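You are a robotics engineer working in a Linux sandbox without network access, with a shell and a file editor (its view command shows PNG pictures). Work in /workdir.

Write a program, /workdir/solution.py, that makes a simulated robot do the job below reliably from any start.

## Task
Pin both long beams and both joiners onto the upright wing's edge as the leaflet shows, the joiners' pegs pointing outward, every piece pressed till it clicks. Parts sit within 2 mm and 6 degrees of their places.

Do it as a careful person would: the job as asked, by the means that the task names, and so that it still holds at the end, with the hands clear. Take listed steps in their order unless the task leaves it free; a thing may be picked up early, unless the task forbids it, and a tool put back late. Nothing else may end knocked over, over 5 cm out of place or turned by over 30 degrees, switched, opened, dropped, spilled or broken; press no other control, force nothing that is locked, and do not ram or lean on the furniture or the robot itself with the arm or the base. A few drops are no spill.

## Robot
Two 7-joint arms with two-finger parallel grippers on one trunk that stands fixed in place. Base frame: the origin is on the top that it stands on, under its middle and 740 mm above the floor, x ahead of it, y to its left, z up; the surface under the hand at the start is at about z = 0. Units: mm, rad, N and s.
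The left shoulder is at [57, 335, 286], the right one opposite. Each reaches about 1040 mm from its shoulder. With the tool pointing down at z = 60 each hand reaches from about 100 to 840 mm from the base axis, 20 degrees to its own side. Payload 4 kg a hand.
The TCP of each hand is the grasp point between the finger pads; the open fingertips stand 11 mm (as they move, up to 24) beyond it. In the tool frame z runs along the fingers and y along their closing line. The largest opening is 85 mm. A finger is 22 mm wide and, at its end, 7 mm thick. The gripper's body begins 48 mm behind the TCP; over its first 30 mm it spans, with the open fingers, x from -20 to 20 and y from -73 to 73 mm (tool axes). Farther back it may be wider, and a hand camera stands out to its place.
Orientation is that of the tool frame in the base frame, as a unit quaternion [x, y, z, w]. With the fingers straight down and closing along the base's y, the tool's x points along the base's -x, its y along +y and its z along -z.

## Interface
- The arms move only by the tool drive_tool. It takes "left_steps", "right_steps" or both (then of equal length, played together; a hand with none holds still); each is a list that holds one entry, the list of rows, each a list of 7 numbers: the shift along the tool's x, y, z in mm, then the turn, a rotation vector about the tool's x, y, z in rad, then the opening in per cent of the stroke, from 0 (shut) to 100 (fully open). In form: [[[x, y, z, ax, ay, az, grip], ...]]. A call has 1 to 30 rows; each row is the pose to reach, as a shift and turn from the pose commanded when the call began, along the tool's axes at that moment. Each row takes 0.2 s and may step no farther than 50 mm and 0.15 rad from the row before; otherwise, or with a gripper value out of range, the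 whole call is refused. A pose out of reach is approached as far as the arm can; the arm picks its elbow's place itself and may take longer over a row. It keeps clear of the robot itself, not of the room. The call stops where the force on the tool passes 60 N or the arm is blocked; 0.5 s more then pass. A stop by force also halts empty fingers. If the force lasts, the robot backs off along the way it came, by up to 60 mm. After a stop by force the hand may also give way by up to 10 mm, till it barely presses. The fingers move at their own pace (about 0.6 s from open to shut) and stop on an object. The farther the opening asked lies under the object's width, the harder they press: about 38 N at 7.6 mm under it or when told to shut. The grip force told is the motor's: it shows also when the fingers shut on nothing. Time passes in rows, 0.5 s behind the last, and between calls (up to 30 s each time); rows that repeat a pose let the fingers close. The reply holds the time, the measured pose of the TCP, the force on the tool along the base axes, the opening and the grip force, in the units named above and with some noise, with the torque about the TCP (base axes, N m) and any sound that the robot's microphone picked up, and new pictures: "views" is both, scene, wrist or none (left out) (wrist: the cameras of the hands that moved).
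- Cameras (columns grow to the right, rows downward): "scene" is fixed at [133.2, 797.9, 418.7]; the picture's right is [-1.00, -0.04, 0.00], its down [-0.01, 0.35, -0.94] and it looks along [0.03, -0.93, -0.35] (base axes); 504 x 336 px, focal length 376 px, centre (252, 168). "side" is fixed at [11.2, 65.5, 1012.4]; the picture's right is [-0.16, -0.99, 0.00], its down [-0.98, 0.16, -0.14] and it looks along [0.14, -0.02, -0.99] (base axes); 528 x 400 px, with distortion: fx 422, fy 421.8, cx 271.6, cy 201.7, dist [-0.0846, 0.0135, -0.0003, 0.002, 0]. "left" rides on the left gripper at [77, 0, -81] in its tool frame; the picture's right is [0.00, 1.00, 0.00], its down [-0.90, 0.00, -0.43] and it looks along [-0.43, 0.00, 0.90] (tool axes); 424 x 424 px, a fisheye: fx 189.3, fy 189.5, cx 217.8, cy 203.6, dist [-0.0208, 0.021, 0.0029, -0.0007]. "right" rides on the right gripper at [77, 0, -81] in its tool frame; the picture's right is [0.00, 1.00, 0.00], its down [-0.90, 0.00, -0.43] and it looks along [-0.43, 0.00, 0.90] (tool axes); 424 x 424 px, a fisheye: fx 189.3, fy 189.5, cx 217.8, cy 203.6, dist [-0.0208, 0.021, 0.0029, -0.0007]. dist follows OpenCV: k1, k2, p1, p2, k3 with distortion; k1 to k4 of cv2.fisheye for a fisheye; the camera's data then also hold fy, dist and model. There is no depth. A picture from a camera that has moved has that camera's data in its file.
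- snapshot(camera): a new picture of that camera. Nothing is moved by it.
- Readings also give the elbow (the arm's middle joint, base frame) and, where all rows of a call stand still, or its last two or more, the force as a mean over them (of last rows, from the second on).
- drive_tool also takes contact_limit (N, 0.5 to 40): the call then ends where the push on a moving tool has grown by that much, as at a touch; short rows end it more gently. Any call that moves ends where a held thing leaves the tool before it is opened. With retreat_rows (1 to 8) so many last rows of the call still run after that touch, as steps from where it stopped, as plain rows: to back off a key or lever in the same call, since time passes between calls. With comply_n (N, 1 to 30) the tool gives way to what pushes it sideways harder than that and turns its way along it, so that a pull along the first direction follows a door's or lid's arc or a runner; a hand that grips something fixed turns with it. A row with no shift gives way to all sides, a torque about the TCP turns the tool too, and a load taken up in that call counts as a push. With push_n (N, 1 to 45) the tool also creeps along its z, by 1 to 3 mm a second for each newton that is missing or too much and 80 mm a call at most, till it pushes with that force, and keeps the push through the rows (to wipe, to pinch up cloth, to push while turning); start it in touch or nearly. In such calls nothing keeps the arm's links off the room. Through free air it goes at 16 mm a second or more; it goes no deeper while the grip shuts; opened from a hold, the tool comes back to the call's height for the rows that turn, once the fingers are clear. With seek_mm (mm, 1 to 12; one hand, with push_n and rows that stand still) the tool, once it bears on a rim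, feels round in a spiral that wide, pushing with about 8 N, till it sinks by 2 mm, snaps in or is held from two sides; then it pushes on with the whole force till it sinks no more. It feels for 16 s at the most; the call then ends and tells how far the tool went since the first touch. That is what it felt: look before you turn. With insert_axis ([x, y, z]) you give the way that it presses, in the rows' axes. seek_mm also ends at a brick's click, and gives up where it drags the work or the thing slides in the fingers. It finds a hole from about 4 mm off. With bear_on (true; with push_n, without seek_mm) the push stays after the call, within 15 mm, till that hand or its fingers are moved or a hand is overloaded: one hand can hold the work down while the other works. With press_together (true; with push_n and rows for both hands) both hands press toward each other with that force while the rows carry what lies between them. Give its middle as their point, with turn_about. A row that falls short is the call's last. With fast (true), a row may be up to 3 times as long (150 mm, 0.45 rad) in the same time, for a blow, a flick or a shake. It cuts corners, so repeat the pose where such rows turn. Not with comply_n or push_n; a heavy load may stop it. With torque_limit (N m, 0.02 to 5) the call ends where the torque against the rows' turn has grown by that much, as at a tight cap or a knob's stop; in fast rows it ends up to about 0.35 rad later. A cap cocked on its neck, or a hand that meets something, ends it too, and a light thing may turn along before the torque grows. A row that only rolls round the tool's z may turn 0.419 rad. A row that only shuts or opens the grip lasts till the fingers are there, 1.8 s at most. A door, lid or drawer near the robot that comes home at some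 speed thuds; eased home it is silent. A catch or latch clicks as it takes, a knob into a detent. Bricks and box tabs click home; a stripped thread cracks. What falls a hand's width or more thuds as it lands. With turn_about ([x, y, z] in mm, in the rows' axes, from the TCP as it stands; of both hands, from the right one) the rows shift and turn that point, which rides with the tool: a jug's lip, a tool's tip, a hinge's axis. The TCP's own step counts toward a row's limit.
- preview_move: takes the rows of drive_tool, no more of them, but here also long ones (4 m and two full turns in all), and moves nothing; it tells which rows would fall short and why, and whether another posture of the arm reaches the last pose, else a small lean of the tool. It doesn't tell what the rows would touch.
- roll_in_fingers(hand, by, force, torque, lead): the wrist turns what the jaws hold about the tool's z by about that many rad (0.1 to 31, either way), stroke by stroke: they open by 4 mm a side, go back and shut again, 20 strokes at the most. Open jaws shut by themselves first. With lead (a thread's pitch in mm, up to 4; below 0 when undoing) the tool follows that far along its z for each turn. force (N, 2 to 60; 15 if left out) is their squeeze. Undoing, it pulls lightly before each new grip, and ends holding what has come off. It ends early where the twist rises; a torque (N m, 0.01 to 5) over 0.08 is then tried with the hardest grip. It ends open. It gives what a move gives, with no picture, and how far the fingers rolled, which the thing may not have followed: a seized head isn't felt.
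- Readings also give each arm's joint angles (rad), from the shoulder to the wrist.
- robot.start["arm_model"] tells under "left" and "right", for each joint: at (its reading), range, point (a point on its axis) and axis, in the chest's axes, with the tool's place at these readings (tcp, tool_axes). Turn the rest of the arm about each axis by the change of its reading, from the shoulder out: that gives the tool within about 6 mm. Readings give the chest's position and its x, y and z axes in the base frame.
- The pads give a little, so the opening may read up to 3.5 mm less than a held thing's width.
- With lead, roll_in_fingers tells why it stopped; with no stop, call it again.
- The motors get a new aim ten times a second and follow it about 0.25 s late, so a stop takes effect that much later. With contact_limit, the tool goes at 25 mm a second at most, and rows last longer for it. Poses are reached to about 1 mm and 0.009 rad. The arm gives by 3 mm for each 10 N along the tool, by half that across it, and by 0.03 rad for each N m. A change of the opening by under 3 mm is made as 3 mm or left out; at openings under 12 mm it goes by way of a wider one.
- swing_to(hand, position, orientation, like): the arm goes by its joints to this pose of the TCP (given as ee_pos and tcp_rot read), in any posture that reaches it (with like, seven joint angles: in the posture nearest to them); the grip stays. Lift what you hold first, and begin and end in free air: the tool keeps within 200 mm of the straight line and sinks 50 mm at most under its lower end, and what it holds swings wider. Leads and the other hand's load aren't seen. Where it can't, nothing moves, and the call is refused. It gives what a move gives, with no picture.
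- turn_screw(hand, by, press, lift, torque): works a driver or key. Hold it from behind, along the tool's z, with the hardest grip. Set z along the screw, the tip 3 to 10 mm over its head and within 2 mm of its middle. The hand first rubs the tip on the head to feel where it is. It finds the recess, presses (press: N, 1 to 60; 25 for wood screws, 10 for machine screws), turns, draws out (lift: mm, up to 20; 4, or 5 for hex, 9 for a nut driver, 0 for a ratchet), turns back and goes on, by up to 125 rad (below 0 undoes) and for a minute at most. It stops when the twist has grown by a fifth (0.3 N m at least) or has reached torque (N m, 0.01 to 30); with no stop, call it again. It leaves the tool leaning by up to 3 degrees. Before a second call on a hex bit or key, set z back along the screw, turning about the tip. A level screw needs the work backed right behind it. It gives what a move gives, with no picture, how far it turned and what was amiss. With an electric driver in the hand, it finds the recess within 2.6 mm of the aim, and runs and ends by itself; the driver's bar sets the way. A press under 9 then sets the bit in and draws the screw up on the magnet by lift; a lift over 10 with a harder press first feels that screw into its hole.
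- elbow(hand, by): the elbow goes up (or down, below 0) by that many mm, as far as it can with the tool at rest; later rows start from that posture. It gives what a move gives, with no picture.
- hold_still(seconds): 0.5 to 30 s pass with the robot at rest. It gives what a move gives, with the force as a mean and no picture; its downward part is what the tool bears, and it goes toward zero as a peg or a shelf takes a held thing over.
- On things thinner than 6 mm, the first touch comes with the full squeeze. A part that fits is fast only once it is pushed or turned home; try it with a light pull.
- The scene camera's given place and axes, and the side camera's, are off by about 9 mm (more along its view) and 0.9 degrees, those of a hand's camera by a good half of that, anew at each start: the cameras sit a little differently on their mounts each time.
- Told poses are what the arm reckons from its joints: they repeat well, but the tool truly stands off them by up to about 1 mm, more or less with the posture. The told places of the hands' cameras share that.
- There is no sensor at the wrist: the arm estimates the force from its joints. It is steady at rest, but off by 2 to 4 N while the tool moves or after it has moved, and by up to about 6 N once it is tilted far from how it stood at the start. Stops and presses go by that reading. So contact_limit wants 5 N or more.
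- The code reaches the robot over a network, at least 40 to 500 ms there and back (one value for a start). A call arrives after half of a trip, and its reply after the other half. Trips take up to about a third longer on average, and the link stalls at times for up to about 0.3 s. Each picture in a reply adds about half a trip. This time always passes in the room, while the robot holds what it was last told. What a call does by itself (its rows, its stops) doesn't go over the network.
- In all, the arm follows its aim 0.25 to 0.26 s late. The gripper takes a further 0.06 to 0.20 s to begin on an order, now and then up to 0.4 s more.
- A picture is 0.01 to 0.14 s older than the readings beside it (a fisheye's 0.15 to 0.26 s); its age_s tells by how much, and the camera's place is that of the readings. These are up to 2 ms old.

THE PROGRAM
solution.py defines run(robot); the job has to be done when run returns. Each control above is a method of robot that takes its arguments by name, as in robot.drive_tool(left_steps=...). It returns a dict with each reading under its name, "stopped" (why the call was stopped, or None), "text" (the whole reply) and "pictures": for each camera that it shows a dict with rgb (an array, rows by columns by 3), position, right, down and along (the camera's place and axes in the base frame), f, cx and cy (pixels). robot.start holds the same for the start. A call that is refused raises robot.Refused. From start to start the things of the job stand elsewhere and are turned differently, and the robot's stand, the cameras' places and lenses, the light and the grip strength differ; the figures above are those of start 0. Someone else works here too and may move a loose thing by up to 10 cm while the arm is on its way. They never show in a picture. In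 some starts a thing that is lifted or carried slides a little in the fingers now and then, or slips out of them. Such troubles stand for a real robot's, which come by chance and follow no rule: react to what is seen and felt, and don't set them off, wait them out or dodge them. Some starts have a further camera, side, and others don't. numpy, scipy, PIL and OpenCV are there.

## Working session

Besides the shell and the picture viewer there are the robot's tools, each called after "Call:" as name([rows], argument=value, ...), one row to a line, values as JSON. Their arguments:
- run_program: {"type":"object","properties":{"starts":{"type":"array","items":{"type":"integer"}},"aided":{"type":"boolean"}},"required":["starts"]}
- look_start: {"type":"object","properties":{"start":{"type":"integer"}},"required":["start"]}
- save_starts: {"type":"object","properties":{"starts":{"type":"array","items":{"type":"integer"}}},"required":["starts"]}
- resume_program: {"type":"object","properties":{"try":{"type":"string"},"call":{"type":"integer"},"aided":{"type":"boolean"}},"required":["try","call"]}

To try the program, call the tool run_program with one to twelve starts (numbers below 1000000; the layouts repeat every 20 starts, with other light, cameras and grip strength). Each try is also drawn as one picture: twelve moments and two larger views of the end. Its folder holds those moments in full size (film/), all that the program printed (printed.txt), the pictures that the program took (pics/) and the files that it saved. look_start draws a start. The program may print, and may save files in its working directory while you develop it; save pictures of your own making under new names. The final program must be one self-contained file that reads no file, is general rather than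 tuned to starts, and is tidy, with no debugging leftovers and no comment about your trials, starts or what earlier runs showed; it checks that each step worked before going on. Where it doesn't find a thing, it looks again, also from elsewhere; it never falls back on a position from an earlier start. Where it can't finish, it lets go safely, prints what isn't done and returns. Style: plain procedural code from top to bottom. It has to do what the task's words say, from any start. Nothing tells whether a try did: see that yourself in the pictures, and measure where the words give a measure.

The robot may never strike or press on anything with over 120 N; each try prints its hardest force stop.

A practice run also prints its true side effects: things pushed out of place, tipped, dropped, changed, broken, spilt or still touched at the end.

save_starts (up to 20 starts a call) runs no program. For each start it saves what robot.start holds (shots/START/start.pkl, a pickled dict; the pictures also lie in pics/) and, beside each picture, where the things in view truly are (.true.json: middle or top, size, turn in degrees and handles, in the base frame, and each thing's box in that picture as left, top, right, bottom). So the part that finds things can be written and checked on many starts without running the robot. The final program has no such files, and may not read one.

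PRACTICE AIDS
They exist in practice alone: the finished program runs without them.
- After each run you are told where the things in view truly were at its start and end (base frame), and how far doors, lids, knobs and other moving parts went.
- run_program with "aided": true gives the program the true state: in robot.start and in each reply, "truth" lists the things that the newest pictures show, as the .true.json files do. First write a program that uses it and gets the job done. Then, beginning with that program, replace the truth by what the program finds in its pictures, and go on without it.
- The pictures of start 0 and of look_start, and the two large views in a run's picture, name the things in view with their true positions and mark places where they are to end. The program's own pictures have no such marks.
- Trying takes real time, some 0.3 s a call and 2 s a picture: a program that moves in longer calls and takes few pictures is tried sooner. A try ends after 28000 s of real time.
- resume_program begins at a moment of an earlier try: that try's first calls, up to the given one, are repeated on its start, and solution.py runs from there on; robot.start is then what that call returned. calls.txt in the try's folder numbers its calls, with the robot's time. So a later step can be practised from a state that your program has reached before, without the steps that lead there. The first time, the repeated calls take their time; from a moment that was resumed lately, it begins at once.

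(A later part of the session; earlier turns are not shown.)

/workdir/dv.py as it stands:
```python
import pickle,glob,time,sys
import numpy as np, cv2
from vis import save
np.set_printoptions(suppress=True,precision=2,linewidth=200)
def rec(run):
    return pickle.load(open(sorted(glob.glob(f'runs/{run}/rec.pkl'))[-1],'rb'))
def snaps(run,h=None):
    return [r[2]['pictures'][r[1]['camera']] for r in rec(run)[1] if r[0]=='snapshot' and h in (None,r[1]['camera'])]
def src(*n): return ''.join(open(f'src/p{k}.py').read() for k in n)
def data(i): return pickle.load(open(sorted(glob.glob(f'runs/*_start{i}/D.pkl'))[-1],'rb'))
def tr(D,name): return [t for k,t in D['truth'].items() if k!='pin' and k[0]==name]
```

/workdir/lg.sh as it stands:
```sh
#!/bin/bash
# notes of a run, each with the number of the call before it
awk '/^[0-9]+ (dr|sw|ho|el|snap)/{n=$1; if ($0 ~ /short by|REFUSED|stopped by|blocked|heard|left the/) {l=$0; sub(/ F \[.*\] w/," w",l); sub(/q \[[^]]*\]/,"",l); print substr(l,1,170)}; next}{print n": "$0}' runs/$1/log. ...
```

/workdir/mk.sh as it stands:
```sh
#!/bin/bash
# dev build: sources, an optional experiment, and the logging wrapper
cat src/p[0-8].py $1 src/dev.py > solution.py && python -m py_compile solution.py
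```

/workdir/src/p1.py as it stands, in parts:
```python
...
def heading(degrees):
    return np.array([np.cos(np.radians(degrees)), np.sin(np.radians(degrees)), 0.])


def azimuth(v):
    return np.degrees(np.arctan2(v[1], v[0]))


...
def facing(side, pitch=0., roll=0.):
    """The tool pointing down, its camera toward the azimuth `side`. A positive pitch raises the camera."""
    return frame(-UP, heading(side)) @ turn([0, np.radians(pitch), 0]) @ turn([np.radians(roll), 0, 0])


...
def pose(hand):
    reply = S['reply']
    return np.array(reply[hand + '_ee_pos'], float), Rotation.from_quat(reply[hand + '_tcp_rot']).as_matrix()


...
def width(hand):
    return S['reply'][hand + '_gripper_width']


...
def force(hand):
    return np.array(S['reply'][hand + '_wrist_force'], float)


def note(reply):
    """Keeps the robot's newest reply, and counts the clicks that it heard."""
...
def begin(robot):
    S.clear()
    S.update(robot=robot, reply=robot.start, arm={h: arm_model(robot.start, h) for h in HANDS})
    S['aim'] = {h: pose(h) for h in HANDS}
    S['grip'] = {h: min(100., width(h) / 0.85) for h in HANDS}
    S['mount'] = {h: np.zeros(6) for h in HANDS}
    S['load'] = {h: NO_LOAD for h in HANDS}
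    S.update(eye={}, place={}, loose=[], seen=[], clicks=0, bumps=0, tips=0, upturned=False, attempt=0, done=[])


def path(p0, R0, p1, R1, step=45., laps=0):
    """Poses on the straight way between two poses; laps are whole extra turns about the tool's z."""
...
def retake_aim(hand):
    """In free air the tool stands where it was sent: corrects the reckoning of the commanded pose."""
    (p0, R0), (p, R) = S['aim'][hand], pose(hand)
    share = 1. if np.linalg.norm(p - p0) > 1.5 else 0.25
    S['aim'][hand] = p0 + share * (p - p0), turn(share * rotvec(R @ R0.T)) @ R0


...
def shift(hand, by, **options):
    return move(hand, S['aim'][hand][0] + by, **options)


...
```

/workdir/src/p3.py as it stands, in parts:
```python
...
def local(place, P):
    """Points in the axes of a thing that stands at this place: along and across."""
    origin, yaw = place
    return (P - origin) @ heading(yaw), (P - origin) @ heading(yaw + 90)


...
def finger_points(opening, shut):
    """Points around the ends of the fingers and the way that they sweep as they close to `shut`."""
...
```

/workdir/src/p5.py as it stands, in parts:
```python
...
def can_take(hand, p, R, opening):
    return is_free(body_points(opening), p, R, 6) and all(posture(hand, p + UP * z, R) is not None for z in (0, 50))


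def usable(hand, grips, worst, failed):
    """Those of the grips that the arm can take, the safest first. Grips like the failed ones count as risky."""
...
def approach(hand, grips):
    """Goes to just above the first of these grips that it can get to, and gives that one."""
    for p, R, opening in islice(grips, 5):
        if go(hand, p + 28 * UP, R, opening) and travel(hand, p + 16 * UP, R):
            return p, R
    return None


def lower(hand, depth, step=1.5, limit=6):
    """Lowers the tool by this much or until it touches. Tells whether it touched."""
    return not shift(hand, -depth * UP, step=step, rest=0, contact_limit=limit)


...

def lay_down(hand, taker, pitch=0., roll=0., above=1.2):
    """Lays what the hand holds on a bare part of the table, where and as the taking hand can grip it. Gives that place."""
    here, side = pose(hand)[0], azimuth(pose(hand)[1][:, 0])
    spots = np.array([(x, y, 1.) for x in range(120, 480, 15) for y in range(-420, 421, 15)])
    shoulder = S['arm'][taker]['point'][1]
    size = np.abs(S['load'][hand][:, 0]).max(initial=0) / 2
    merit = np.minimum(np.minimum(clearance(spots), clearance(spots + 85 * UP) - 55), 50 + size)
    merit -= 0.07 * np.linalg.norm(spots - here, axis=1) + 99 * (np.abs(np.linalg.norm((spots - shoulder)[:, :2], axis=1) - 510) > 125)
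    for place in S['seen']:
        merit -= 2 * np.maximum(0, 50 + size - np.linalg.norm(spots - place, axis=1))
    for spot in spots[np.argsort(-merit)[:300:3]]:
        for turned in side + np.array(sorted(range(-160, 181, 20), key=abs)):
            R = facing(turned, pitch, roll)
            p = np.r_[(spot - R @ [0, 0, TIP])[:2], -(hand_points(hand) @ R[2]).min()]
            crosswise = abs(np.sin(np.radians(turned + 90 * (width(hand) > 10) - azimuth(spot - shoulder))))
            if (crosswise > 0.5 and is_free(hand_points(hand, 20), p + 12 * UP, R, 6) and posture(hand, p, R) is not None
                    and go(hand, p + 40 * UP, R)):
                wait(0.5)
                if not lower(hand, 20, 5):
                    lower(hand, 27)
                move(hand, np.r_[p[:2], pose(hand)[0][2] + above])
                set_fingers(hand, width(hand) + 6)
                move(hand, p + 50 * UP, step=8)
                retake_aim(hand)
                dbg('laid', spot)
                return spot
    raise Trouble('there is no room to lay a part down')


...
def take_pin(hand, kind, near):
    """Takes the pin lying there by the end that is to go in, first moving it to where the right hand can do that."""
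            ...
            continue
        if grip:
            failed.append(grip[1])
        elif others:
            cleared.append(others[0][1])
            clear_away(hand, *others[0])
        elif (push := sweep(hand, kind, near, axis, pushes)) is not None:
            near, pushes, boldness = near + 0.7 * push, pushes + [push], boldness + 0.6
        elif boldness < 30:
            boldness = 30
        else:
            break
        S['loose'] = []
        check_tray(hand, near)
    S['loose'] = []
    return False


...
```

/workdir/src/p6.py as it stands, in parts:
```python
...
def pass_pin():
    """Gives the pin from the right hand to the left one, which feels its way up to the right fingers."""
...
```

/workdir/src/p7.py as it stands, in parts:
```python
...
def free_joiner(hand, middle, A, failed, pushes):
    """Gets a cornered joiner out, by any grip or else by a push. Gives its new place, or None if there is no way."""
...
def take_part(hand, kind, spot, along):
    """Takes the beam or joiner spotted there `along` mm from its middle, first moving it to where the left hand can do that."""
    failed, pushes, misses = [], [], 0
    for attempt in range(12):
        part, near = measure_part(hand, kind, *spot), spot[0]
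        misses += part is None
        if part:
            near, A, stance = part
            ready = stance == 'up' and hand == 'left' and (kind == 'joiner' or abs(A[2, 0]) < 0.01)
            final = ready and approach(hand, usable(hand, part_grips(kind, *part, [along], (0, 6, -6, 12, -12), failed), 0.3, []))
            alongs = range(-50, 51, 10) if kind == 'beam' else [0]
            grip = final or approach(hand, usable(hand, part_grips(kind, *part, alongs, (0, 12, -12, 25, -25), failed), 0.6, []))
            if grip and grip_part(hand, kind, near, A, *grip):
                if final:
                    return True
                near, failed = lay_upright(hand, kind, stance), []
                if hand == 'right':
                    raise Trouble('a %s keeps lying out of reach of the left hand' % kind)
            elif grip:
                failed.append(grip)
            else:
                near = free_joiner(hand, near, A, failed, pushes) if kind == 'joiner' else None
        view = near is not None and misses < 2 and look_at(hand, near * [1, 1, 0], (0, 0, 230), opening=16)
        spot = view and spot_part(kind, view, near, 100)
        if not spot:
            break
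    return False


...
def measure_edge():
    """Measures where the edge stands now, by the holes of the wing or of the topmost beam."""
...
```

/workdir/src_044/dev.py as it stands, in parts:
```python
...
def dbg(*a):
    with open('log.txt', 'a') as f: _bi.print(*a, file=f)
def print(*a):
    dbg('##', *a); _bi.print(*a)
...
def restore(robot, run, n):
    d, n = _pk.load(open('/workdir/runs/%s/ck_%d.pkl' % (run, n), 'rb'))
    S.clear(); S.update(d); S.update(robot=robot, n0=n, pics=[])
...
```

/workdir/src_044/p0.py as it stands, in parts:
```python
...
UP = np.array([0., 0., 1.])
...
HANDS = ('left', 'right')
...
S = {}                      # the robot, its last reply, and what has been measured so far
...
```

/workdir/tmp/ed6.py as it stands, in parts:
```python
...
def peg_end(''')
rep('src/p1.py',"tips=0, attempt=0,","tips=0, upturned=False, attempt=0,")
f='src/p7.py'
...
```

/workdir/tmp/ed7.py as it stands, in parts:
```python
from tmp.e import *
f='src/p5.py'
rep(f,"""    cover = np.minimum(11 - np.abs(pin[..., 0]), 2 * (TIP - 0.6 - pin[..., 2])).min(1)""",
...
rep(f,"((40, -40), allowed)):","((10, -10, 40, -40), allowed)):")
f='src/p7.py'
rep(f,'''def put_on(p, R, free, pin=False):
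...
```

```bash
cd /workdir; cp -r src src_046; cat > tmp/ed8.py <<'EOF'
from tmp.e import *
rep('src/p5.py','''def lay_down(hand, taker,''','''def make_room(hand, near):
    """Slides the wing's holder a little away from a part that lies against its foot, once at most. Tells whether it did."""
    (origin, yaw), (along, across) = S['place']['wing'], local(S['place']['wing'], near)
    if S['slid'] or abs(along) > 125 or not 38 < abs(across) < 55:
        return False
    away, grips = -np.sign(across) * heading(yaw + 90), []
    for R in facing(azimuth(-away), -25), facing(azimuth(away), 45):
        points = finger_points(0, 0) @ R.T
        p = origin * [1, 1, 0] + 4 * heading(yaw) - (29 + (points @ away).max()) * away + (13 - points[:, 2].min()) * UP
        grips += [(p, R, 0.)] * can_take(hand, p, R, 0)
    grip = approach(hand, grips)
    if grip and not lower(hand, 16, 3):
        shift(hand, 32 * away, step=2, contact_limit=10)
        S['place']['wing'], S['slid'] = (origin + max(0, (pose(hand)[0] - grip[0]) @ away - 7) * away, yaw), True
        dbg('slid', S['place']['wing'], force(hand))
    if grip:
        shift(hand, 35 * UP - 10 * away, step=8)
        retake_aim(hand)
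    return S['slid']


def lay_down(hand, taker,''')
rep('src/p5.py','''        elif boldness < 30:
            boldness = 30
        else:
            break
''','''        elif not make_room(hand, near):
            if boldness >= 30:
                break
            boldness = 30
''')
rep('src/p7.py','''            else:
                near = free_joiner(''','''            elif not make_room(hand, near):
                near = free_joiner(''')
rep('src/p1.py',"upturned=False,","upturned=False, slid=False,")
EOF
python -c "exec(open('tmp/ed8.py').read())"
cat > ex23.py <<'EOF'


def run(robot):
    restore(robot, '045_start307', 66)
    S['reply'] = dict(S['reply']); S.update(n0=0, slid=False)
    note(robot.hold_still(seconds=0.5))
    S['aim'] = {h: pose(h) for h in HANDS}; S['grip'] = {h: width(h) / 0.85 for h in HANDS}
    S['attempt'] = 2
    ok = take_pin('right', 'long', np.array([241., 69, 3]))
    print(ok)
    if ok:
        pass_pin()
        measure_edge()
EOF
./mk.sh ex23.py
```

```text
(no output)
```

Call:
resume_program(try="045_start307", call=319, aided=true)

```text
start 307: the program crashed; ended at 649 s after 10 calls; force stops 0; side effects: none; picture: runs/047_start307/film.png
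truly, at the start (base frame, mm): long pin middle [265.0, 322.0, 8.0], turned -25.0 degrees; long beam middle [226.0, -210.0, 16.0], turned -90.0 degrees; long beam middle [266.0, -210.0, 16.0], turned -90.0 degrees; joiner middle [190.0, -246.0, 16.0], turned -90.0 degrees; wing leaflet middle [516.0, 39.0, 133.0], turned -85.0 degrees; upright wing middle [200.0, 40.0, 58.0], turned -90.0 degrees; slotted holder middle [200.0, 40.0, 19.0], turned -90.0 degrees
truly, at the end (base frame, mm): long pin middle [314.0, 60.0, 12.0], turned 68.0 degrees; long pin middle [241.0, 69.0, 3.0], turned -179.0 degrees; short pin middle [326.0, 119.0, 3.0], turned 68.0 degrees; long beam middle [226.0, -210.0, 16.0], turned -90.0 degrees; long beam middle [266.0, -210.0, 16.0], turned -90.0 degrees; joiner middle [190.0, -176.0, 16.0], turned -90.0 degrees; upright wing middle [200.0, 40.0, 58.0], turned -90.0 degrees; slotted holder middle [200.0, 40.0, 19.0], turned -90.0 degrees; wing leaflet middle [516.0, 39.0, 133.0], turned -85.0 degrees; beam tray middle [230.0, -210.0, 7.0], turned -90.0 degrees; pin tray middle [219.0, 276.0, 10.0], turned -90.0 degrees
Traceback (most recent call last):
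  File "solution.py", line 1784, in run
    try: _run(p)
         ~~~~^^^
  File "solution.py", line 1743, in run
    ok = take_pin('right', 'long', np.array([241., 69, 3]))
  File "solution.py", line 1225, in take_pin
    elif not make_room(hand, near):
             ~~~~~~~~~^^^^^^^^^^^^
  File "solution.py", line 1141, in make_room
    grips += [(p, R, 0.)] * can_take(hand, p, R, 0)
             ~~~~~~~~~~~~~^~~~~~~~~~~~~~~~~~~~~~~~~
TypeError: can't multiply sequence by non-int of type 'numpy.bool'
```

```bash
cd /workdir; cat > tmp/ed9.py <<'EOF'
from tmp.e import *
rep('src/p5.py','''        grips += [(p, R, 0.)] * can_take(hand, p, R, 0)
    grip = approach(hand, grips)
''','''        grips.append((0, p, R, 0.))
    grip = approach(hand, usable(hand, grips, 1, []))
''')
EOF
python -c "exec(open('tmp/ed9.py').read())"; ./mk.sh ex23.py
```

```text
(no output)
```

Call:
resume_program(try="045_start307", call=319, aided=true)

```text
start 307: the program ran to its end; ended at 865 s after 133 calls; force stops 0; side effects: none; picture: runs/048_start307/film.png
truly, at the start (base frame, mm): long pin middle [265.0, 322.0, 8.0], turned -25.0 degrees; long beam middle [226.0, -210.0, 16.0], turned -90.0 degrees; long beam middle [266.0, -210.0, 16.0], turned -90.0 degrees; joiner middle [190.0, -246.0, 16.0], turned -90.0 degrees; wing leaflet middle [516.0, 39.0, 133.0], turned -85.0 degrees; upright wing middle [200.0, 40.0, 58.0], turned -90.0 degrees; slotted holder middle [200.0, 40.0, 19.0], turned -90.0 degrees
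truly, at the end (base frame, mm): long pin middle [314.0, 60.0, 12.0], turned 68.0 degrees; long pin middle [238.0, 76.0, 3.0], turned -176.0 degrees; short pin middle [326.0, 119.0, 3.0], turned 68.0 degrees; long beam middle [226.0, -210.0, 16.0], turned -90.0 degrees; long beam middle [266.0, -210.0, 16.0], turned -90.0 degrees; upright wing middle [197.0, 40.0, 58.0], turned -90.0 degrees; slotted holder middle [197.0, 40.0, 19.0], turned -90.0 degrees; wing leaflet middle [516.0, 39.0, 133.0], turned -85.0 degrees; pin tray middle [219.0, 276.0, 10.0], turned -90.0 degrees; beam tray middle [230.0, -210.0, 7.0], turned -90.0 degrees
False
```

```bash
cd /workdir; cut -c1-200 runs/048_start307/log.txt | head -60; ./lg.sh 048_start307 | cut -c1-160 | tail -32
```

```text
1 hoR 638 0 [252.0, 83.8, 56.6] F [1.9, -0.5, 1.0] w 0.0 q [0.6, 0.8, -0.2, 1.8, -0.6, 0.9, 2.3]  
2 drR 640 6 [331.9, 48.9, 59.5] F [0.1, -0.9, 0.4] w 12.2 q   
3 hoR 641 0 [331.9, 48.9, 59.5] F [0.1, -0.6, 0.7] w 12.2 q [1.1, 0.7, 0.2, 1.8, -0.2, 0.7, 1.9]  
4 snap right
5 drR 643 3 [269.4, 52.5, 90.0] F [-0.1, 0.0, 1.4] w 12.2 q   
6 hoR 645 0 [269.7, 52.5, 89.8] F [-0.1, -0.1, 1.4] w 12.2 q [1.2, 0.6, 0.3, 1.9, -0.2, 0.7, 1.8]  
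7 snap right
8 drR 646 3 [319.2, 18.9, 59.3] F [-0.1, 0.3, 0.1] w 12.2 q   
9 hoR 648 0 [319.1, 19.2, 59.6] F [-0.2, 0.4, 0.0] w 12.2 q [1.0, 0.6, 0.2, 1.9, -0.2, 0.6, 2.1]  
10 snap right
pin long [241.1  68.9   4.1] [-0.    0.99 -0.12] 0.93 [([241.0, 69.0, 3.0], -179.0, 93)]
others [] []
grip risk 0.00 side 0 pitch -25 open 0 [249.2  40.5  39.7]
11 drR 658 18 [262.4, 37.0, 66.1] F [0.5, -1.1, -0.2] w 0.0 q [1.3, 0.8, 0.6, 1.7, -0.8, 1.2, 0.3]  
12 drR 660 5 [249.5, 40.9, 67.2] F [0.0, -0.6, 1.8] w 0.0 q   
13 drR 661 2 [249.7, 39.9, 55.2] F [0.1, -0.2, 0.6] w 0.0 q   
14 drR 663 6 [249.0, 40.4, 39.1] F [0.2, -0.6, 1.8] w 0.0 q  {'contact_limit': 6} 
15 drR 666 18 [240.3, 40.3, 39.6] F [0.5, -1.4, 1.1] w 0.0 q [1.3, 0.9, 0.7, 1.8, -0.9, 1.2, -0.2] {'contact_limit': 10} stopped in row 9 (right hand): the force on the tool changed by as much as was 
slid (array([198.04339184,  44.24115802, 102.        ]), np.float64(-89.75)) [ 0.5 -1.4  1.1]
16 drR 668 6 [250.9, 41.0, 74.5] F [1.4, -1.4, -0.4] w 0.0 q   
elbow 34 [ 1.3  0.8  0.7  1.7 -0.8  1.3 -0.2]
17 elR 669 0 [250.8, 40.8, 74.4] F [0.2, -0.5, 0.6] w 0.0 q [1.0, 0.8, 0.3, 1.7, -0.5, 1.1, -0.5]  
18 drR 671 3 [250.9, 40.7, 152.0] F [0.0, -0.7, 1.6] w 0.0 q   
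19 drR 672 5 [153.1, 40.8, 152.4] F [0.6, -0.4, 0.1] w 12.2 q   
20 drR 674 4 [152.5, 40.1, 59.8] F [-0.1, -0.7, 0.4] w 12.2 q   
21 hoR 676 0 [152.8, 40.3, 60.2] F [0.2, -0.6, 0.4] w 12.2 q [1.6, 0.6, 0.3, 2.1, -0.3, 0.6, -1.0]  
22 snap right
23 drR 678 4 [152.9, 40.6, 152.1] F [-0.5, -1.0, -0.5] w 12.2 q   
24 drR 682 17 [258.1, 40.6, 152.0] F [-0.8, 0.3, 0.3] w 12.2 q [1.0, 0.4, -0.1, 1.8, 0.0, 0.9, 1.0]  
25 drR 684 3 [257.9, 41.1, 90.0] F [-0.7, -0.7, 1.3] w 12.2 q   
26 hoR 685 0 [257.9, 41.0, 89.8] F [-0.7, -0.8, 1.1] w 12.2 q [1.0, 0.6, -0.1, 1.9, 0.1, 0.7, 1.0]  
27 snap right
28 drR 687 5 [304.5, 1.0, 59.5] F [0.4, -0.7, 0.9] w 12.2 q   
29 hoR 689 0 [304.4, 1.2, 59.8] F [0.4, -0.7, 1.1] w 12.2 q [0.8, 0.6, -0.2, 1.9, 0.2, 0.6, 1.5]  
30 snap right
pin long [241.3  69.1   0.8] [ 0.01  0.99 -0.11] 0.96 [([241.0, 69.0, 3.0], -179.0, 93)]
others [] []
grip risk 1.06 side 180 pitch 40 open 30 [253.5  69.   26.1]
31 drR 697 8 [254.0, 68.6, 54.4] F [0.8, -2.4, 2.2] w 30.7 q [0.5, 1.1, -0.6, 1.4, 0.0, 1.2, 2.2]  
32 drR 698 2 [254.0, 68.4, 41.5] F [-0.7, -1.3, 0.7] w 30.7 q   
33 hoR 699 0 [254.0, 68.4, 41.6] F [-0.8, -1.3, 0.6] w 30.7 q [0.5, 1.1, -0.6, 1.4, 0.0, 1.2, 2.2]  
34 drR 700 3 [254.0, 68.7, 29.6] F [0.5, -1.1, 1.2] w 30.7 q  {'contact_limit': 6} 
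35 drR 703 6 [254.4, 69.1, 25.0] F [0.7, -1.4, 3.1] w 31.4 q  {'contact_limit': 6} stopped in row 6 (right hand): the force on the tool changed by as much as was asked; the commanded pose now lies on 
touch True [ 0.9  0.1 -1.1]
36 drR 704 2 [253.1, 69.3, 25.0] F [1.3, -0.8, 2.0] w 30.7 q   
37 drR 706 4 [253.4, 69.1, 25.5] F [1.2, -1.1, 2.3] w 0.0 q   
38 drR 707 6 [253.0, 68.8, 57.9] F [0.8, -1.7, -0.1] w 0.0 q   
width 0.0
elbow 39 [ 0.4  1.1 -0.7  1.4  0.   1.2  2.2]
39 elR 709 0 [253.0, 68.7, 57.7] F [1.2, -0.6, 1.5] w 0.0 q [0.7, 1.0, -0.2, 1.4, -0.4, 1.3, 2.5]  
40 drR 711 7 [329.8, 96.6, 60.2] F [0.5, -0.5, 0.2] w 12.2 q [1.1, 0.7, 0.1, 1.6, -0.1, 0.8, 2.2]  
41 hoR 713 0 [329.7, 96.5, 60.0] F [0.5, -0.4, 0.1] w 12.2 q [1.1, 0.7, 0.1, 1.6, -0.1, 0.8, 2.2]  
42 snap right
43 drR 715 3 [273.7, 68.3, 89.9] F [-0.2, -0.5, 1.1] w 12.2 q   
44 hoR 717 0 [273.8, 68.3, 89.6] F [-0.2, -0.7, 0.8] w 12.2 q [1.1, 0.6, 0.1, 1.8, -0.1, 0.7, 2.1]  
45 snap right
46 drR 718 3 [329.6, 40.3, 59.9] F [0.0, 0.4, -0.8] w 12.2 q   
47 hoR 720 0 [329.6, 40.3, 59.8] F [0.0, 0.4, -0.6] w 12.2 q [1.0, 0.7, 0.1, 1.8, -0.1, 0.7, 2.3]  
48 snap right
pin long [237.7  71.2   3.5] [-0.05  1.   -0.02] 0.93 [([238.0, 71.0, 3.0], -178.0, 93)]
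10: pin long [241.1 68.9 4.1] [-0. 0.99 -0.12] 0.93 [([241,69,3],-179,93)]
10: others [] []
10: grip risk 0.00 side 0 pitch -25 open 0 [249.2 40.5 39.7]
15: slid (array([198.04339184,44.24115802,102. ]),(-89.75)) [ 0.5 -1.4 1.1]
16: elbow 34 [ 1.3 0.8 0.7 1.7 -0.8 1.3 -0.2]
30: pin long [241.3 69.1 0.8] [ 0.01 0.99 -0.11] 0.96 [([241,69,3],-179,93)]
30: others [] []
30: grip risk 1.06 side 180 pitch 40 open 30 [253.5 69. 26.1]
35: touch True [ 0.9 0.1 -1.1]
38: width 0
38: elbow 39 [ 0.4 1.1 -0.7 1.4 0. 1.2 2.2]
48: pin long [237.7 71.2 3.5] [-0.05 1. -0.02] 0.93 [([238,71,3],-178,93)]
48: others [] []
52: sweep 4.54 side 150 pitch 35 [248.3 78.9 30.1] [ 0. -10. 0.]
55: touch False [ 1.2 0.9 -2.9]
69: pin long [237.7 70.6 3.7] [-0.07 1. -0.07] 0.92 [([238,70,3],-176,93)]
69: others [] []
73: sweep 4.52 side -150 pitch 35 [248.5 51.1 30.1] [-0. 10. 0.]
76: touch True [ 1. 0. -2.9]
90: pin long [238.8 74.2 3.5] [ 0.17 0.98 -0.07] 0.94 [([239,74,3],172,93)]
90: others [] []
92: sweep 4.77 side -180 pitch 35 [247. 97.1 30.1] [ 0. -10. 0.]
95: touch True [ 0.5 0.1 -1.4]
107: pin long [238.9 70.6 3.1] [ 0.15 0.98 -0.14] 0.95 [([239,70,3],173,93)]
107: others [] []
109: sweep 4.73 side -180 pitch 35 [247.3 59.7 30.1] [-0. 10. 0.]
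112: touch True [ 0.6 0. -1.7]
124: pin long [237.7 76.1 3.2] [-0.07 1. -0.05] 0.93 [([238,76,3],-176,93)]
124: others [] []
133: pin long [237.7 76.3 4.2] [-0.07 1. -0.04] 0.94 [([238,76,3],-176,93)]
133: others [] []
133: ## False
```

```bash
cd /workdir; sed -i 's/shift(hand, 32 \* away, step=2, contact_limit=10)/shift(hand, 32 * away, step=2, contact_limit=22)/' src/p5.py; ./mk.sh ex23.py
```

```text
(no output)
```

Call:
resume_program(try="045_start307", call=319, aided=true)

```text
start 307: the program ran to its end; ended at 855 s after 114 calls; force stops 0; side effects: wing long0 is still touched; picture: runs/049_start307/film.png
truly, at the start (base frame, mm): long pin middle [265.0, 322.0, 8.0], turned -25.0 degrees; long beam middle [226.0, -210.0, 16.0], turned -90.0 degrees; long beam middle [266.0, -210.0, 16.0], turned -90.0 degrees; joiner middle [190.0, -246.0, 16.0], turned -90.0 degrees; wing leaflet middle [516.0, 39.0, 133.0], turned -85.0 degrees; upright wing middle [200.0, 40.0, 58.0], turned -90.0 degrees; slotted holder middle [200.0, 40.0, 19.0], turned -90.0 degrees
truly, at the end (base frame, mm): long pin middle [182.0, 158.0, 143.0], turned -18.0 degrees; long pin middle [399.0, 148.0, 3.0], turned -81.0 degrees; short pin middle [326.0, 119.0, 3.0], turned 68.0 degrees; long beam middle [226.0, -210.0, 16.0], turned -90.0 degrees; long beam middle [266.0, -210.0, 16.0], turned -90.0 degrees; upright wing middle [179.0, 40.0, 58.0], turned -90.0 degrees; slotted holder middle [179.0, 40.0, 19.0], turned -90.0 degrees; pin tray middle [219.0, 276.0, 10.0], turned -90.0 degrees; wing leaflet middle [516.0, 39.0, 133.0], turned -85.0 degrees; beam tray middle [230.0, -210.0, 7.0], turned -90.0 degrees
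True
```

```bash
cd /workdir; sed -n 15,20p runs/049_start307/log.txt | cut -c1-200; ./lg.sh 049_start307 | cut -c1-160 | tail -32
```

```text
12 drR 660 5 [249.8, 40.0, 67.7] F [-0.3, -2.0, 0.7] w 0.0 q   
13 drR 661 2 [249.5, 40.6, 55.0] F [0.7, -2.1, 1.5] w 0.0 q   
14 drR 663 6 [249.5, 40.3, 39.5] F [0.3, -1.2, 1.4] w 0.0 q  {'contact_limit': 6} 
15 drR 667 18 [222.5, 40.6, 40.9] F [9.1, -1.3, 2.9] w 0.0 q [1.3, 0.9, 0.7, 1.8, -0.9, 1.2, -0.2] {'contact_limit': 22} 
slid (array([180.2450397 ,  44.16349756, 102.        ]), np.float64(-89.75)) [ 9.1 -1.3  2.9]
16 drR 669 6 [227.2, 39.8, 75.1] F [0.3, -0.6, 0.6] w 0.0 q   
26: pin long [241.7 68.4 3.3] [ 0. 1. -0.09] 0.98 [([241,69,3],-179,93)]
26: others [] []
26: grip risk 0.16 side -0 pitch -20 open 30 [242.7 68.4 27. ]
31: touch True [-0.2 0.3 -1.2]
34: width 24
41: laid [300. 75. 1.]
50: pin long [304.9 78.8 3.6] [-0.35 0.93 -0.05] 0.98 [([305,80,3],-159,93)]
50: others [('long',array([312.,44.,3.])),('short',array([326.,119.,3.]))] [[312,45,3],[326,119,3]]
50: grip risk 0.00 side -69 pitch 0 open 12 [301.4 88.2 24.7]
50: reseat -0.27 [ 1. 0.6 0.1 2.1 -0.1 0.5 0.8] [1.3 0.8 0. 2.1 2. 0.7 0.3] False
50: low swing 150
55: collar -0.204 52
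58: collar -0.372 52
58: grip risk 0.01 side 111 pitch 0 open 11 [304.2 80.7 24.7]
63: touch True [ 0.6 -0.2 -0.5]
66: width 0
75: pin long [312.8 44.5 2.7] [ 0.12 0.99 -0.07] 0.97 [([312,45,3],4,93)]
75: others [] []
75: grip risk 0.10 side -97 pitch 0 open 12 [314. 54.5 24.7]
78: collar -0.186 54
81: collar -0.359 53
81: grip risk 0.10 side 83 pitch 0 open 12 [311.6 34.6 24.7]
86: touch True [ 0.1 -0.1 -0.3]
89: width 6.1
89: ## True
89: reseat -0.14 [ 0.6 0.7 -0.5 1.8 0.5 0.7 0.1] [ 0.8 0.9 0. 1.9 -1.6 0.9 2. ] True
89: low swing 210
98: meet [ 0.4 -0.4 2.4]
100: both 4.8 6.1
111: held l long pin [ 1.1 0. 25.4] -18 1
114: held l long pin [ 0.3 0.5 25.4] -18 1
114: edge [-0.8 -0.1 0. ] [179.4 44.1 102. ] -90.2 0.76 0.75 0.72
```

```bash
cd /workdir; cat ex22.py; ./mk.sh ex22.py
```

```text
_fetch_part = fetch_part
def fetch_part(kind, along):
    _fetch_part(kind, along)
    if S.setdefault('dropped', -1) < len(S['done']):
        S['dropped'] = len(S['done'])
        rng = np.random.default_rng(len(S['robot'].rec))
        tray, wing = S['place']['beam tray'][0], S['place']['wing']
        for _ in range(20):
            s = rng.uniform(-0.2, 0.6)
            at = (tray + s * (wing[0] - tray)) * [1, 1, 0] + [rng.uniform(-60, 60), 0, rng.uniform(70, 150)]
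            R = facing(wing[1] + rng.uniform(-25, 25))
            if is_free(hand_points('left', 20), at, R, 8) and posture('left', at, R) is not None and go('left', at, R):
                break
        dbg('drop at', at.round())
        drive('left', path(at, R, at + [0, 12, 12], R, 6), 16)
        wait(1.)
        raise Trouble('dropped on purpose')
```

Call:
run_program(starts=[21,28,31,25], aided=true)

```text
start 21: the program ran to its end; ended at 2923 s after 1430 calls; force stops 0; side effects: none; picture: runs/050_start21/film.png
truly, at the start (base frame, mm): long pin middle [266.0, 277.0, 8.0], turned 49.0 degrees; long beam middle [226.0, -271.0, 16.0], turned -97.0 degrees; long beam middle [265.0, -275.0, 16.0], turned -97.0 degrees; joiner middle [193.0, -233.0, 16.0], turned -96.0 degrees; joiner middle [185.0, -303.0, 16.0], turned -96.0 degrees; wing leaflet middle [490.0, 31.0, 133.0], turned -73.0 degrees; upright wing middle [200.0, -10.0, 58.0], turned -90.0 degrees; pin tray middle [220.0, 230.0, 10.0], turned -90.0 degrees; slotted holder middle [200.0, -10.0, 19.0], turned -90.0 degrees; beam tray middle [229.0, -271.0, 7.0], turned -96.0 degrees
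truly, at the end (base frame, mm): long beam middle [200.0, 6.0, 106.0], turned -90.0 degrees; long beam middle [200.0, -18.0, 114.0], turned -90.0 degrees; joiner middle [200.0, -78.0, 106.0], turned -90.0 degrees; joiner middle [200.0, 66.0, 114.0], turned 92.0 degrees
All ten pieces have clicked home.

start 28: the program ran to its end; ended at 8953 s after 4422 calls; force stops 0; side effects: none; picture: runs/050_start28/film.png
truly, at the start (base frame, mm): long pin middle [273.0, 269.0, 8.0], turned 106.0 degrees; long pin middle [318.0, 342.0, 10.0], turned -125.0 degrees; short pin middle [183.0, 302.0, 3.0], turned 120.0 degrees; short pin middle [177.0, 153.0, 3.0], turned -153.0 degrees; long beam middle [276.0, -210.0, 16.0], turned -90.0 degrees; long beam middle [316.0, -210.0, 16.0], turned -90.0 degrees; joiner middle [240.0, -176.0, 16.0], turned -90.0 degrees; wing leaflet middle [509.0, 165.0, 133.0], turned -88.0 degrees; upright wing middle [250.0, 40.0, 58.0], turned -90.0 degrees; slotted holder middle [250.0, 40.0, 19.0], turned -90.0 degrees; pin tray middle [275.0, 283.0, 10.0], turned -82.0 degrees; beam tray middle [280.0, -210.0, 7.0], turned -90.0 degrees
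truly, at the end (base frame, mm): long pin middle [250.0, -24.0, 106.0], turned 9.0 degrees; long pin middle [250.0, 112.0, 106.0], turned -11.0 degrees; long beam middle [250.0, 56.0, 106.0], turned 90.0 degrees; long beam middle [299.0, -142.0, 13.0], turned -101.0 degrees; joiner middle [152.0, -229.0, 3.0], turned -162.0 degrees
Stopped, since no short pin is to be found. Not done: the left short pin in the lower beam, the right short pin in the lower beam, the upper beam, the left joiner.

start 31: the program ran to its end; ended at 3337 s after 1626 calls; force stops 0; side effects: none; picture: runs/050_start31/film.png
truly, at the start (base frame, mm): long pin middle [134.0, 194.0, 3.0], turned 47.0 degrees; long pin middle [283.0, 199.0, 3.0], turned -168.0 degrees; short pin middle [245.0, 233.0, 3.0], turned 106.0 degrees; short pin middle [269.0, 196.0, 8.0], turned 7.0 degrees; short pin middle [167.0, 121.0, 12.0], turned 51.0 degrees; long beam middle [226.0, -360.0, 16.0], turned -90.0 degrees; long beam middle [266.0, -360.0, 16.0], turned -90.0 degrees; joiner middle [190.0, -326.0, 16.0], turned -90.0 degrees; joiner middle [190.0, -396.0, 16.0], turned -90.0 degrees; wing leaflet middle [480.0, -106.0, 133.0], turned -105.0 degrees; upright wing middle [200.0, -110.0, 58.0], turned -90.0 degrees; pin tray middle [225.0, 132.0, 10.0], turned -84.0 degrees; beam tray middle [230.0, -360.0, 7.0], turned -90.0 degrees; slotted holder middle [200.0, -110.0, 19.0], turned -90.0 degrees
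truly, at the end (base frame, mm): long beam middle [180.0, -118.0, 114.0], turned -90.0 degrees; long beam middle [180.0, -94.0, 106.0], turned -90.0 degrees; joiner middle [179.0, -34.0, 114.0], turned 90.0 degrees; beam tray middle [230.0, -360.0, 7.0], turned -90.0 degrees
All ten pieces have clicked home.

start 25: the program ran to its end; ended at 2591 s after 1406 calls; force stops 0; side effects: none; picture: runs/050_start25/film.png
truly, at the start (base frame, mm): long pin middle [149.0, 219.0, 3.0], turned 166.0 degrees; long pin middle [265.0, 202.0, 8.0], turned 3.0 degrees; short pin middle [298.0, 187.0, 3.0], turned -112.0 degrees; short pin middle [149.0, 141.0, 3.0], turned 180.0 degrees; long beam middle [224.0, -339.0, 16.0], turned -100.0 degrees; long beam middle [264.0, -346.0, 16.0], turned -100.0 degrees; joiner middle [194.0, -300.0, 16.0], turned -99.0 degrees; joiner middle [182.0, -369.0, 16.0], turned -99.0 degrees; wing leaflet middle [527.0, -59.0, 133.0], turned -88.0 degrees; upright wing middle [200.0, -60.0, 58.0], turned -90.0 degrees; pin tray middle [221.0, 193.0, 10.0], turned -91.0 degrees; beam tray middle [228.0, -340.0, 7.0], turned -99.0 degrees; slotted holder middle [200.0, -60.0, 19.0], turned -90.0 degrees
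truly, at the end (base frame, mm): long beam middle [224.0, -339.0, 16.0], turned -100.0 degrees; long beam middle [264.0, -346.0, 16.0], turned -100.0 degrees; joiner middle [194.0, -300.0, 16.0], turned -99.0 degrees; joiner middle [182.0, -369.0, 16.0], turned -99.0 degrees; beam tray middle [228.0, -340.0, 7.0], turned -99.0 degrees
Stopped, since no long pin is to be found. Not done: the right long pin, the short pin left of the notch, the short pin right of the notch, the lower beam, the right joiner, the left short pin in the lower beam, the right short pin in the lower beam, the upper beam, the left joiner.
```

```bash
cd /workdir; ./lg.sh 050_start25 | cut -c1-170 | grep -v "elbow\|reseat\|low swing\|others \[\] \[\]" | head -70
```

```text
37: wing [199.56980963 -56.00060922 102. ] -90 0.74947786
66: beam tray None 0.57 []
66: CK ===== the left long pin 66
69: pin tray (array([220.90026122,193.11378852,19. ]),(-91.6)) 0.76 [('pin tray',[221,193,10],-91,0)]
78: pin long [265.5 202.3 7.9] [-0.08 0.99 0.12] 0.97 [([265,202,8],3,93)]
78: others [('short',array([298.,187.,3.]))] [[298,187,3],[221,193,10]]
78: grip risk 0.13 side 178 pitch 0 open 31 [264.5 202.3 29.7]
83: touch True [-0.6 -0.4 -1.7]
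86: width 24
94: laid [330. 150. 1.]
103: pin long [330.5 150.6 2. ] [-0.39 0.92 0.04] 0.98 [([330,151,3],23,93)]
103: others [('short',array([298.,187.,2.]))] [[298,187,3]]
103: grip risk 0.00 side 113 pitch 0 open 12 [334.4 141.4 24.7]
108: collar 0.207 53
111: collar 0.427 52
111: grip risk 0.00 side -67 pitch 0 open 12 [326.5 159.8 24.7]
117: touch True [ 1.1 -0.5 -0.5]
120: width 6.1
122 swing_to REFUSED it found no way there; nothing moved
133: meet [-0.5 -0. 3.4]
135: both 4.8 6.1
141: held l long pin [ 0.3 -0. 25.6] 168 52
144: held l long pin [-0.1 0.2 25.3] 168 52
144: in hand [0.2 0.8] 0 [12.9 -0.4] 0 0.97 4.8
153: held l long pin [ 0.2 -0.2 24.9] -106 0
157: held l long pin [ 0.1 0.3 25.5] -106 1
157: edge [0.1 0.2 0. ] [199.7 -55.8 102. ] -90 0.8 0.79 0.79
163: down (0,0) [ 0.5 -0.2 5.8] [1.2 0.3 2. ] 4.8
172 drL 325 2 [199.9,12,131.7] w 4.8 q heard: snap
172: pushed -1.4 [ 0.2 -0.6 0.5] [1.4 0.2 4.9] 4.8
175: CK ===== the right long pin 175
183: pin tray (array([221.20026122,198.81378852,19. ]),(-91.1)) 0.9 [('pin tray',[221,199,10],-91,0)]
192: pin long [148.8 219.6 1.6] [0.43 0.9 0.09] 0.97 [([149,219,3],166,93)]
192: others [('short',array([153.,270.,2.])),('short',array([179.,249.,7.]))] [[178,249,8]]
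192: grip risk 0.21 side -16 pitch 0 open 31 [142.1 221.4 24.7]
197: touch False [ 0.4 -0. -1.6]
200: width 0
203: pin tray (array([221.20026122,198.81378852,19. ]),(-91.1)) 0.91 [('pin tray',[221,199,10],-91,0)]
212: pin long [148.8 219.6 5. ] [0. 0. 1.] 0 []
218: pin long [ 95.1 246.5 3.7] [ 0.02 1. -0.06] 0.97 [([95,247,3],-176,93)]
218: grip risk 0.74 side 179 pitch 40 open 30 [105.3 246.3 26.1]
226: touch True [-0.2 0.1 -1.4]
229: width 0
232: pin tray (array([221.70026122,198.61378852,19. ]),(-91.1)) 0.93 [('pin tray',[221,199,10],-91,0)]
238: pin long [ 49.7 253.3 48.7] [ 0.93 0.17 -0.34] 0.97 []
250: pin long [ 28.3 256.8 2.7] [-0.31 0.94 0.11] 0.97 [([28,257,3],-152,93)]
250: grip risk 0.24 side -162 pitch -40 open 30 [ 18.6 253.6 26.1]
250: grip risk 0.27 side -162 pitch -40 open 28 [ 18.6 253.6 26.1]
250: grip risk 0.58 side -152 pitch -40 open 31 [ 21.6 252. 26.1]
250: grip risk 0.60 side -152 pitch -40 open 28 [ 21.1 252.9 26.1]
252: sweep 0.30 side 14 pitch 35 [ 28.6 233.2 26.6] [-2.4 9.7 0. ]
255: touch True [ 0.2 -0.1 -0.9]
265: pin long [ 27.6 261. 2.1] [-0.33 0.89 0.32] 0.97 [([27,261,3],-152,93)]
265: grip risk 0.78 side -160 pitch -40 open 28 [ 18.4 256.5 26.1]
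265: grip risk 1.17 side -160 pitch -40 open 30 [ 16.5 255.9 26.1]
265: grip risk 1.35 side -150 pitch -40 open 28 [ 18.8 255.9 26.1]
265: grip risk 1.37 side -150 pitch -40 open 31 [ 19.3 255. 26.1]
271: pin long [ 27.3 261.7 2.5] [-0.25 0.94 -0.24] 0.98 [([27,261,3],-152,93)]
271: grip risk 1.88 side -155 pitch -40 open 28 [ 18.4 256.5 26.1]
271: grip risk 5.04 side -145 pitch -40 open 28 [ 21.1 256.2 26.1]
271: grip risk 5.52 side -145 pitch -40 open 31 [ 21.1 256.2 26.1]
271: grip risk 9.08 side -65 pitch -40 open 15 [ 30.7 254.3 26.1]
271: grip risk 9.12 side -65 pitch -40 open 12 [ 30.7 254.3 26.1]
306: TROUBLE no long pin is to be found
311: pin tray (array([221.40026122,198.81378852,19. ]),(-91.1)) 0.89 [('pin tray',[221,199,10],-91,0)]
317: pin long [ 27.8 261.6 1.6] [-0.3 0.95 -0.02] 0.97 [([27,261,3],-152,93)]
317: grip risk 1.40 side -162 pitch -40 open 28 [ 16.4 257. 26.1]
323: pin long [ 27.7 261.7 1.5] [-0.3 0.95 0.09] 0.97 [([27,261,3],-152,93)]
323: grip risk 1.41 side -162 pitch -40 open 28 [ 16.4 257.1 26.1]
323: grip risk 1.76 side -152 pitch -40 open 28 [ 19.1 256.1 26.1]
```

```bash
cd /workdir; ./lg.sh 050_start28 | cut -c1-150 | grep "CK\|TROUBLE\|left the\|drop at\|heard\|slid\|laid" | head -70
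```

```text
66: CK ===== the left long pin 66
93: laid [135. 195. 1.]
176 drL 352 2 [251.3,111,133.3] w 4.7 q heard: snap
179: CK ===== the right long pin 179
267 drL 547 2 [250.7,-23.8,132] w 4.7 q heard: snap
270: CK ===== the short pin left of the notch 270
298 drR 617 7 [265.8,329.1,63.4] w 0 stopped in row 1 (right hand): the held thing left the tool; the commanded pose is now the measured one
298: TROUBLE a part has slipped from the fingers
325: laid [135. 195. 1.]
389 drL 797 2 [250.5,62.2,127.4] w 4.7 q heard: snap
392: CK ===== the short pin right of the notch 392
429: laid [135. 195. 1.]
446 drR 911 6 [143.1,192,57] w 0 q heard: thud|stopped in row 6 (right hand): the held thing left the tool; the commanded pose is now the measured one
446: TROUBLE a part has slipped from the fingers
489 swR 996 0 [343,-11.9,331.9] w 0 heard: thud|stopped (right hand): the held thing left the tool; the commanded pose is now the measured one
489: TROUBLE a part has slipped from the fingers
585 drL 1185 2 [251.3,21.7,127.9] w 4.7 q heard: snap
588: CK ===== the lower beam 588
612: drop at [ 306. -116. 96.]
614: TROUBLE dropped on purpose
670 drL 1394 2 [250.7,79.3,128] w 7.3 q heard: snap
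673: CK ===== the right joiner 673
696: drop at [ 263. -247. 146.]
698: TROUBLE dropped on purpose
736 drL 1505 2 [251.1,-25,127.7] w 7.5 q heard: snap
739: CK ===== the left short pin in the lower beam 739
1152: TROUBLE no short pin is to be found
1747: TROUBLE no short pin is to be found
2225: TROUBLE no short pin is to be found
2518: TROUBLE no short pin is to be found
2884: TROUBLE no short pin is to be found
3191: TROUBLE no short pin is to be found
3467: TROUBLE no short pin is to be found
3799: TROUBLE no short pin is to be found
4099: TROUBLE no short pin is to be found
4416: TROUBLE no short pin is to be found
```

```bash
cd /workdir; awk '$1>=190 && $1<=236' runs/050_start25/log.txt | cut -c1-150 | grep -v " ho[RL] "; cat > tmp/trk.py <<'EOF'
import sys; sys.path.insert(0,'.')
from dv import *
run,name,a,b=sys.argv[1],sys.argv[2],int(sys.argv[3]),int(sys.argv[4])
r=rec(run)[1]; last=None
for n in range(a,min(b,len(r))):
    rep=r[n-1][2]
    if isinstance(rep,dict) and r[n-1][0]=='snapshot':
        cur=sorted((tuple(int(x) for x in t['centre']),int(t['yaw'])) for t in rep.get('truth',[]) if t['name'].startswith(name) and 'tray' not in t['name'])
        if cur!=last: print(n,cur)
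        last=cur
EOF
python tmp/trk.py 050_start25 "long pin" 175 260
```

```text
190 drR 360 3 [95.6, 131.7, 52.4] F [0.5, -1.1, -0.5] w 10.9 q   
192 snap right
193 drR 368 13 [142.4, 221.4, 52.7] F [0.3, 0.1, 0.6] w 30.7 q [1.4, 0.8, 0.0, 1.4, -0.0, 0.9, -1.7]  
194 drR 369 2 [142.1, 221.2, 40.9] F [-0.2, -0.5, 0.6] w 30.7 q   
196 drR 372 3 [142.0, 220.7, 28.6] F [-1.2, -0.8, -0.2] w 30.7 q  {'contact_limit': 6} 
197 drR 373 6 [142.5, 221.4, 23.1] F [-0.2, -0.4, 4.6] w 30.7 q  {'contact_limit': 6} 
198 drR 374 2 [142.4, 221.4, 23.2] F [0.4, 0.2, 0.6] w 30.7 q   
199 drR 376 4 [142.5, 221.5, 23.6] F [0.0, -0.3, 1.0] w 0.0 q   
200 drR 378 6 [142.3, 221.1, 57.2] F [-1.0, -0.9, 0.3] w 0.0 q   
201 drR 380 3 [143.8, 217.3, 94.6] F [-0.6, 0.1, 0.6] w 12.2 q   
203 snap right
204 drR 384 5 [48.1, 188.9, 51.9] F [0.4, -0.6, -0.6] w 12.2 q   
206 snap right
207 drR 388 3 [105.5, 217.4, 51.5] F [-1.2, -1.2, -0.1] w 12.2 q   
209 snap right
210 drR 391 5 [49.9, 192.4, 52.2] F [-0.2, -1.8, 0.3] w 12.2 q   
212 snap right
213 drR 396 2 [23.9, 170.8, 52.7] F [0.3, 0.2, 0.9] w 12.2 q   
215 snap right
216 drR 400 5 [23.7, 173.4, 51.7] F [-0.7, 0.1, -0.3] w 12.2 q   
218 snap right
219 drR 412 18 [228.2, 122.9, 174.0] F [-0.7, -1.0, -0.9] w 30.7 q [0.4, 1.2, -1.3, 1.3, 0.4, 1.5, 1.6]  
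220 elR 414 0 [227.7, 123.0, 173.9] F [-1.0, -1.6, 0.5] w 30.7 q [0.7, 0.9, -0.3, 1.3, -0.3, 1.5, 2.3]  
221 drR 416 5 [182.7, 201.5, 114.2] F [-1.3, -2.6, -0.1] w 30.7 q   
222 drR 418 5 [104.5, 246.3, 54.5] F [1.0, -1.9, 0.7] w 30.7 q   
223 drR 419 2 [105.2, 247.0, 42.3] F [-0.5, -2.2, -0.3] w 30.7 q   
225 drR 421 3 [104.9, 246.4, 29.8] F [-0.9, -1.1, 0.1] w 30.7 q  {'contact_limit': 6} 
226 drR 424 6 [105.1, 246.4, 24.7] F [-1.1, -2.4, 0.5] w 30.7 q  {'contact_limit': 6} stopped in row 6 (right hand): the force on the tool changed by 
227 drR 425 2 [104.8, 246.4, 24.8] F [-0.6, -1.1, -1.0] w 30.7 q   
228 drR 427 4 [105.0, 246.4, 25.0] F [-0.9, -1.6, -0.6] w 0.0 q   
229 drR 429 6 [106.0, 246.1, 58.3] F [0.3, -1.8, -0.8] w 0.0 q   
230 drR 431 7 [300.9, 201.1, 93.9] F [-1.7, -0.3, -1.0] w 12.2 q [1.1, 0.8, -0.0, 1.3, 0.0, 1.0, 2.0]  
232 snap right
233 drR 436 5 [198.5, 249.2, 51.8] F [-0.7, -0.8, 0.0] w 12.2 q   
235 snap right
236 drR 439 3 [184.1, 195.0, 51.7] F [-1.7, -0.7, -0.6] w 12.2 q   
183 [((149, 219, 3), 166), ((200, 12, 106), -106)]
203 [((200, 12, 106), -106)]
206 [((95, 247, 3), -176), ((200, 12, 106), -106)]
232 [((200, 12, 106), -106)]
235 [((28, 257, 3), -152), ((200, 12, 106), -106)]
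```

```bash
cd /workdir; python tmp/trk.py 050_start28 "short pin" 270 1160 | cut -c1-200 | awk 'NR%1==0' | tail -62 | cut -c1-120
```

```text
771 [((250, 24, 102), -48), ((250, 64, 102), 73)]
776 [((124, 322, 3), -45), ((250, 64, 102), 73)]
779 [((124, 322, 3), -45), ((201, 38, 3), -136)]
784 [((201, 38, 3), -136)]
790 [((201, 38, 3), -136), ((250, 64, 102), 73)]
795 []
798 [((124, 322, 3), -45)]
807 []
810 [((124, 322, 3), -45)]
813 [((201, 38, 3), -136)]
816 [((201, 38, 3), -136), ((250, 24, 102), -48), ((250, 64, 102), 73)]
819 [((124, 322, 3), -45), ((201, 38, 3), -136)]
830 [((203, 41, 3), -144)]
835 [((203, 41, 3), -144), ((250, 24, 102), -48), ((250, 64, 102), 73)]
838 [((203, 41, 3), -144)]
853 [((205, 33, 3), -119)]
856 [((205, 33, 3), -119), ((250, 24, 102), -48), ((250, 64, 102), 73)]
859 [((205, 33, 3), -119)]
865 [((205, 33, 3), -119), ((250, 24, 102), -48), ((250, 64, 102), 73)]
868 [((205, 33, 3), -119)]
879 [((209, 42, 3), 177)]
882 [((209, 42, 3), 177), ((250, 24, 102), -48), ((250, 64, 102), 73)]
885 [((209, 42, 3), 177)]
891 [((209, 42, 3), 177), ((250, 24, 102), -48), ((250, 64, 102), 73)]
894 [((124, 322, 3), -45), ((209, 42, 3), 177)]
899 [((250, 64, 102), 73)]
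904 [((209, 42, 3), 177), ((250, 24, 102), -48), ((250, 64, 102), 73)]
907 []
910 [((209, 42, 3), 177)]
914 []
920 [((209, 42, 3), 177)]
923 []
936 [((209, 42, 3), 177)]
942 []
953 [((209, 42, 3), 177)]
959 []
977 [((209, 42, 3), 177)]
980 []
986 [((209, 42, 3), 177)]
989 []
1011 [((209, 42, 3), 177)]
1015 []
1027 [((209, 42, 3), 177)]
1031 []
1050 [((209, 42, 3), 177)]
1053 []
1072 [((209, 42, 3), 177)]
1076 []
1091 [((209, 42, 3), 177)]
1095 []
1101 [((209, 42, 3), 177)]
1108 []
1114 [((209, 42, 3), 177)]
1117 [((124, 322, 3), -45), ((209, 42, 3), 177), ((250, 24, 102), -48)]
1122 [((124, 322, 3), -45), ((209, 42, 3), 177)]
1125 [((209, 42, 3), 177), ((250, 24, 102), -48)]
1128 [((124, 322, 3), -45), ((209, 42, 3), 177), ((250, 24, 102), -48)]
1133 [((209, 42, 3), 177), ((250, 24, 102), -48), ((250, 64, 102), 73)]
1136 []
1143 [((209, 42, 3), 177)]
1146 []
1157 [((124, 322, 3), -45)]
```

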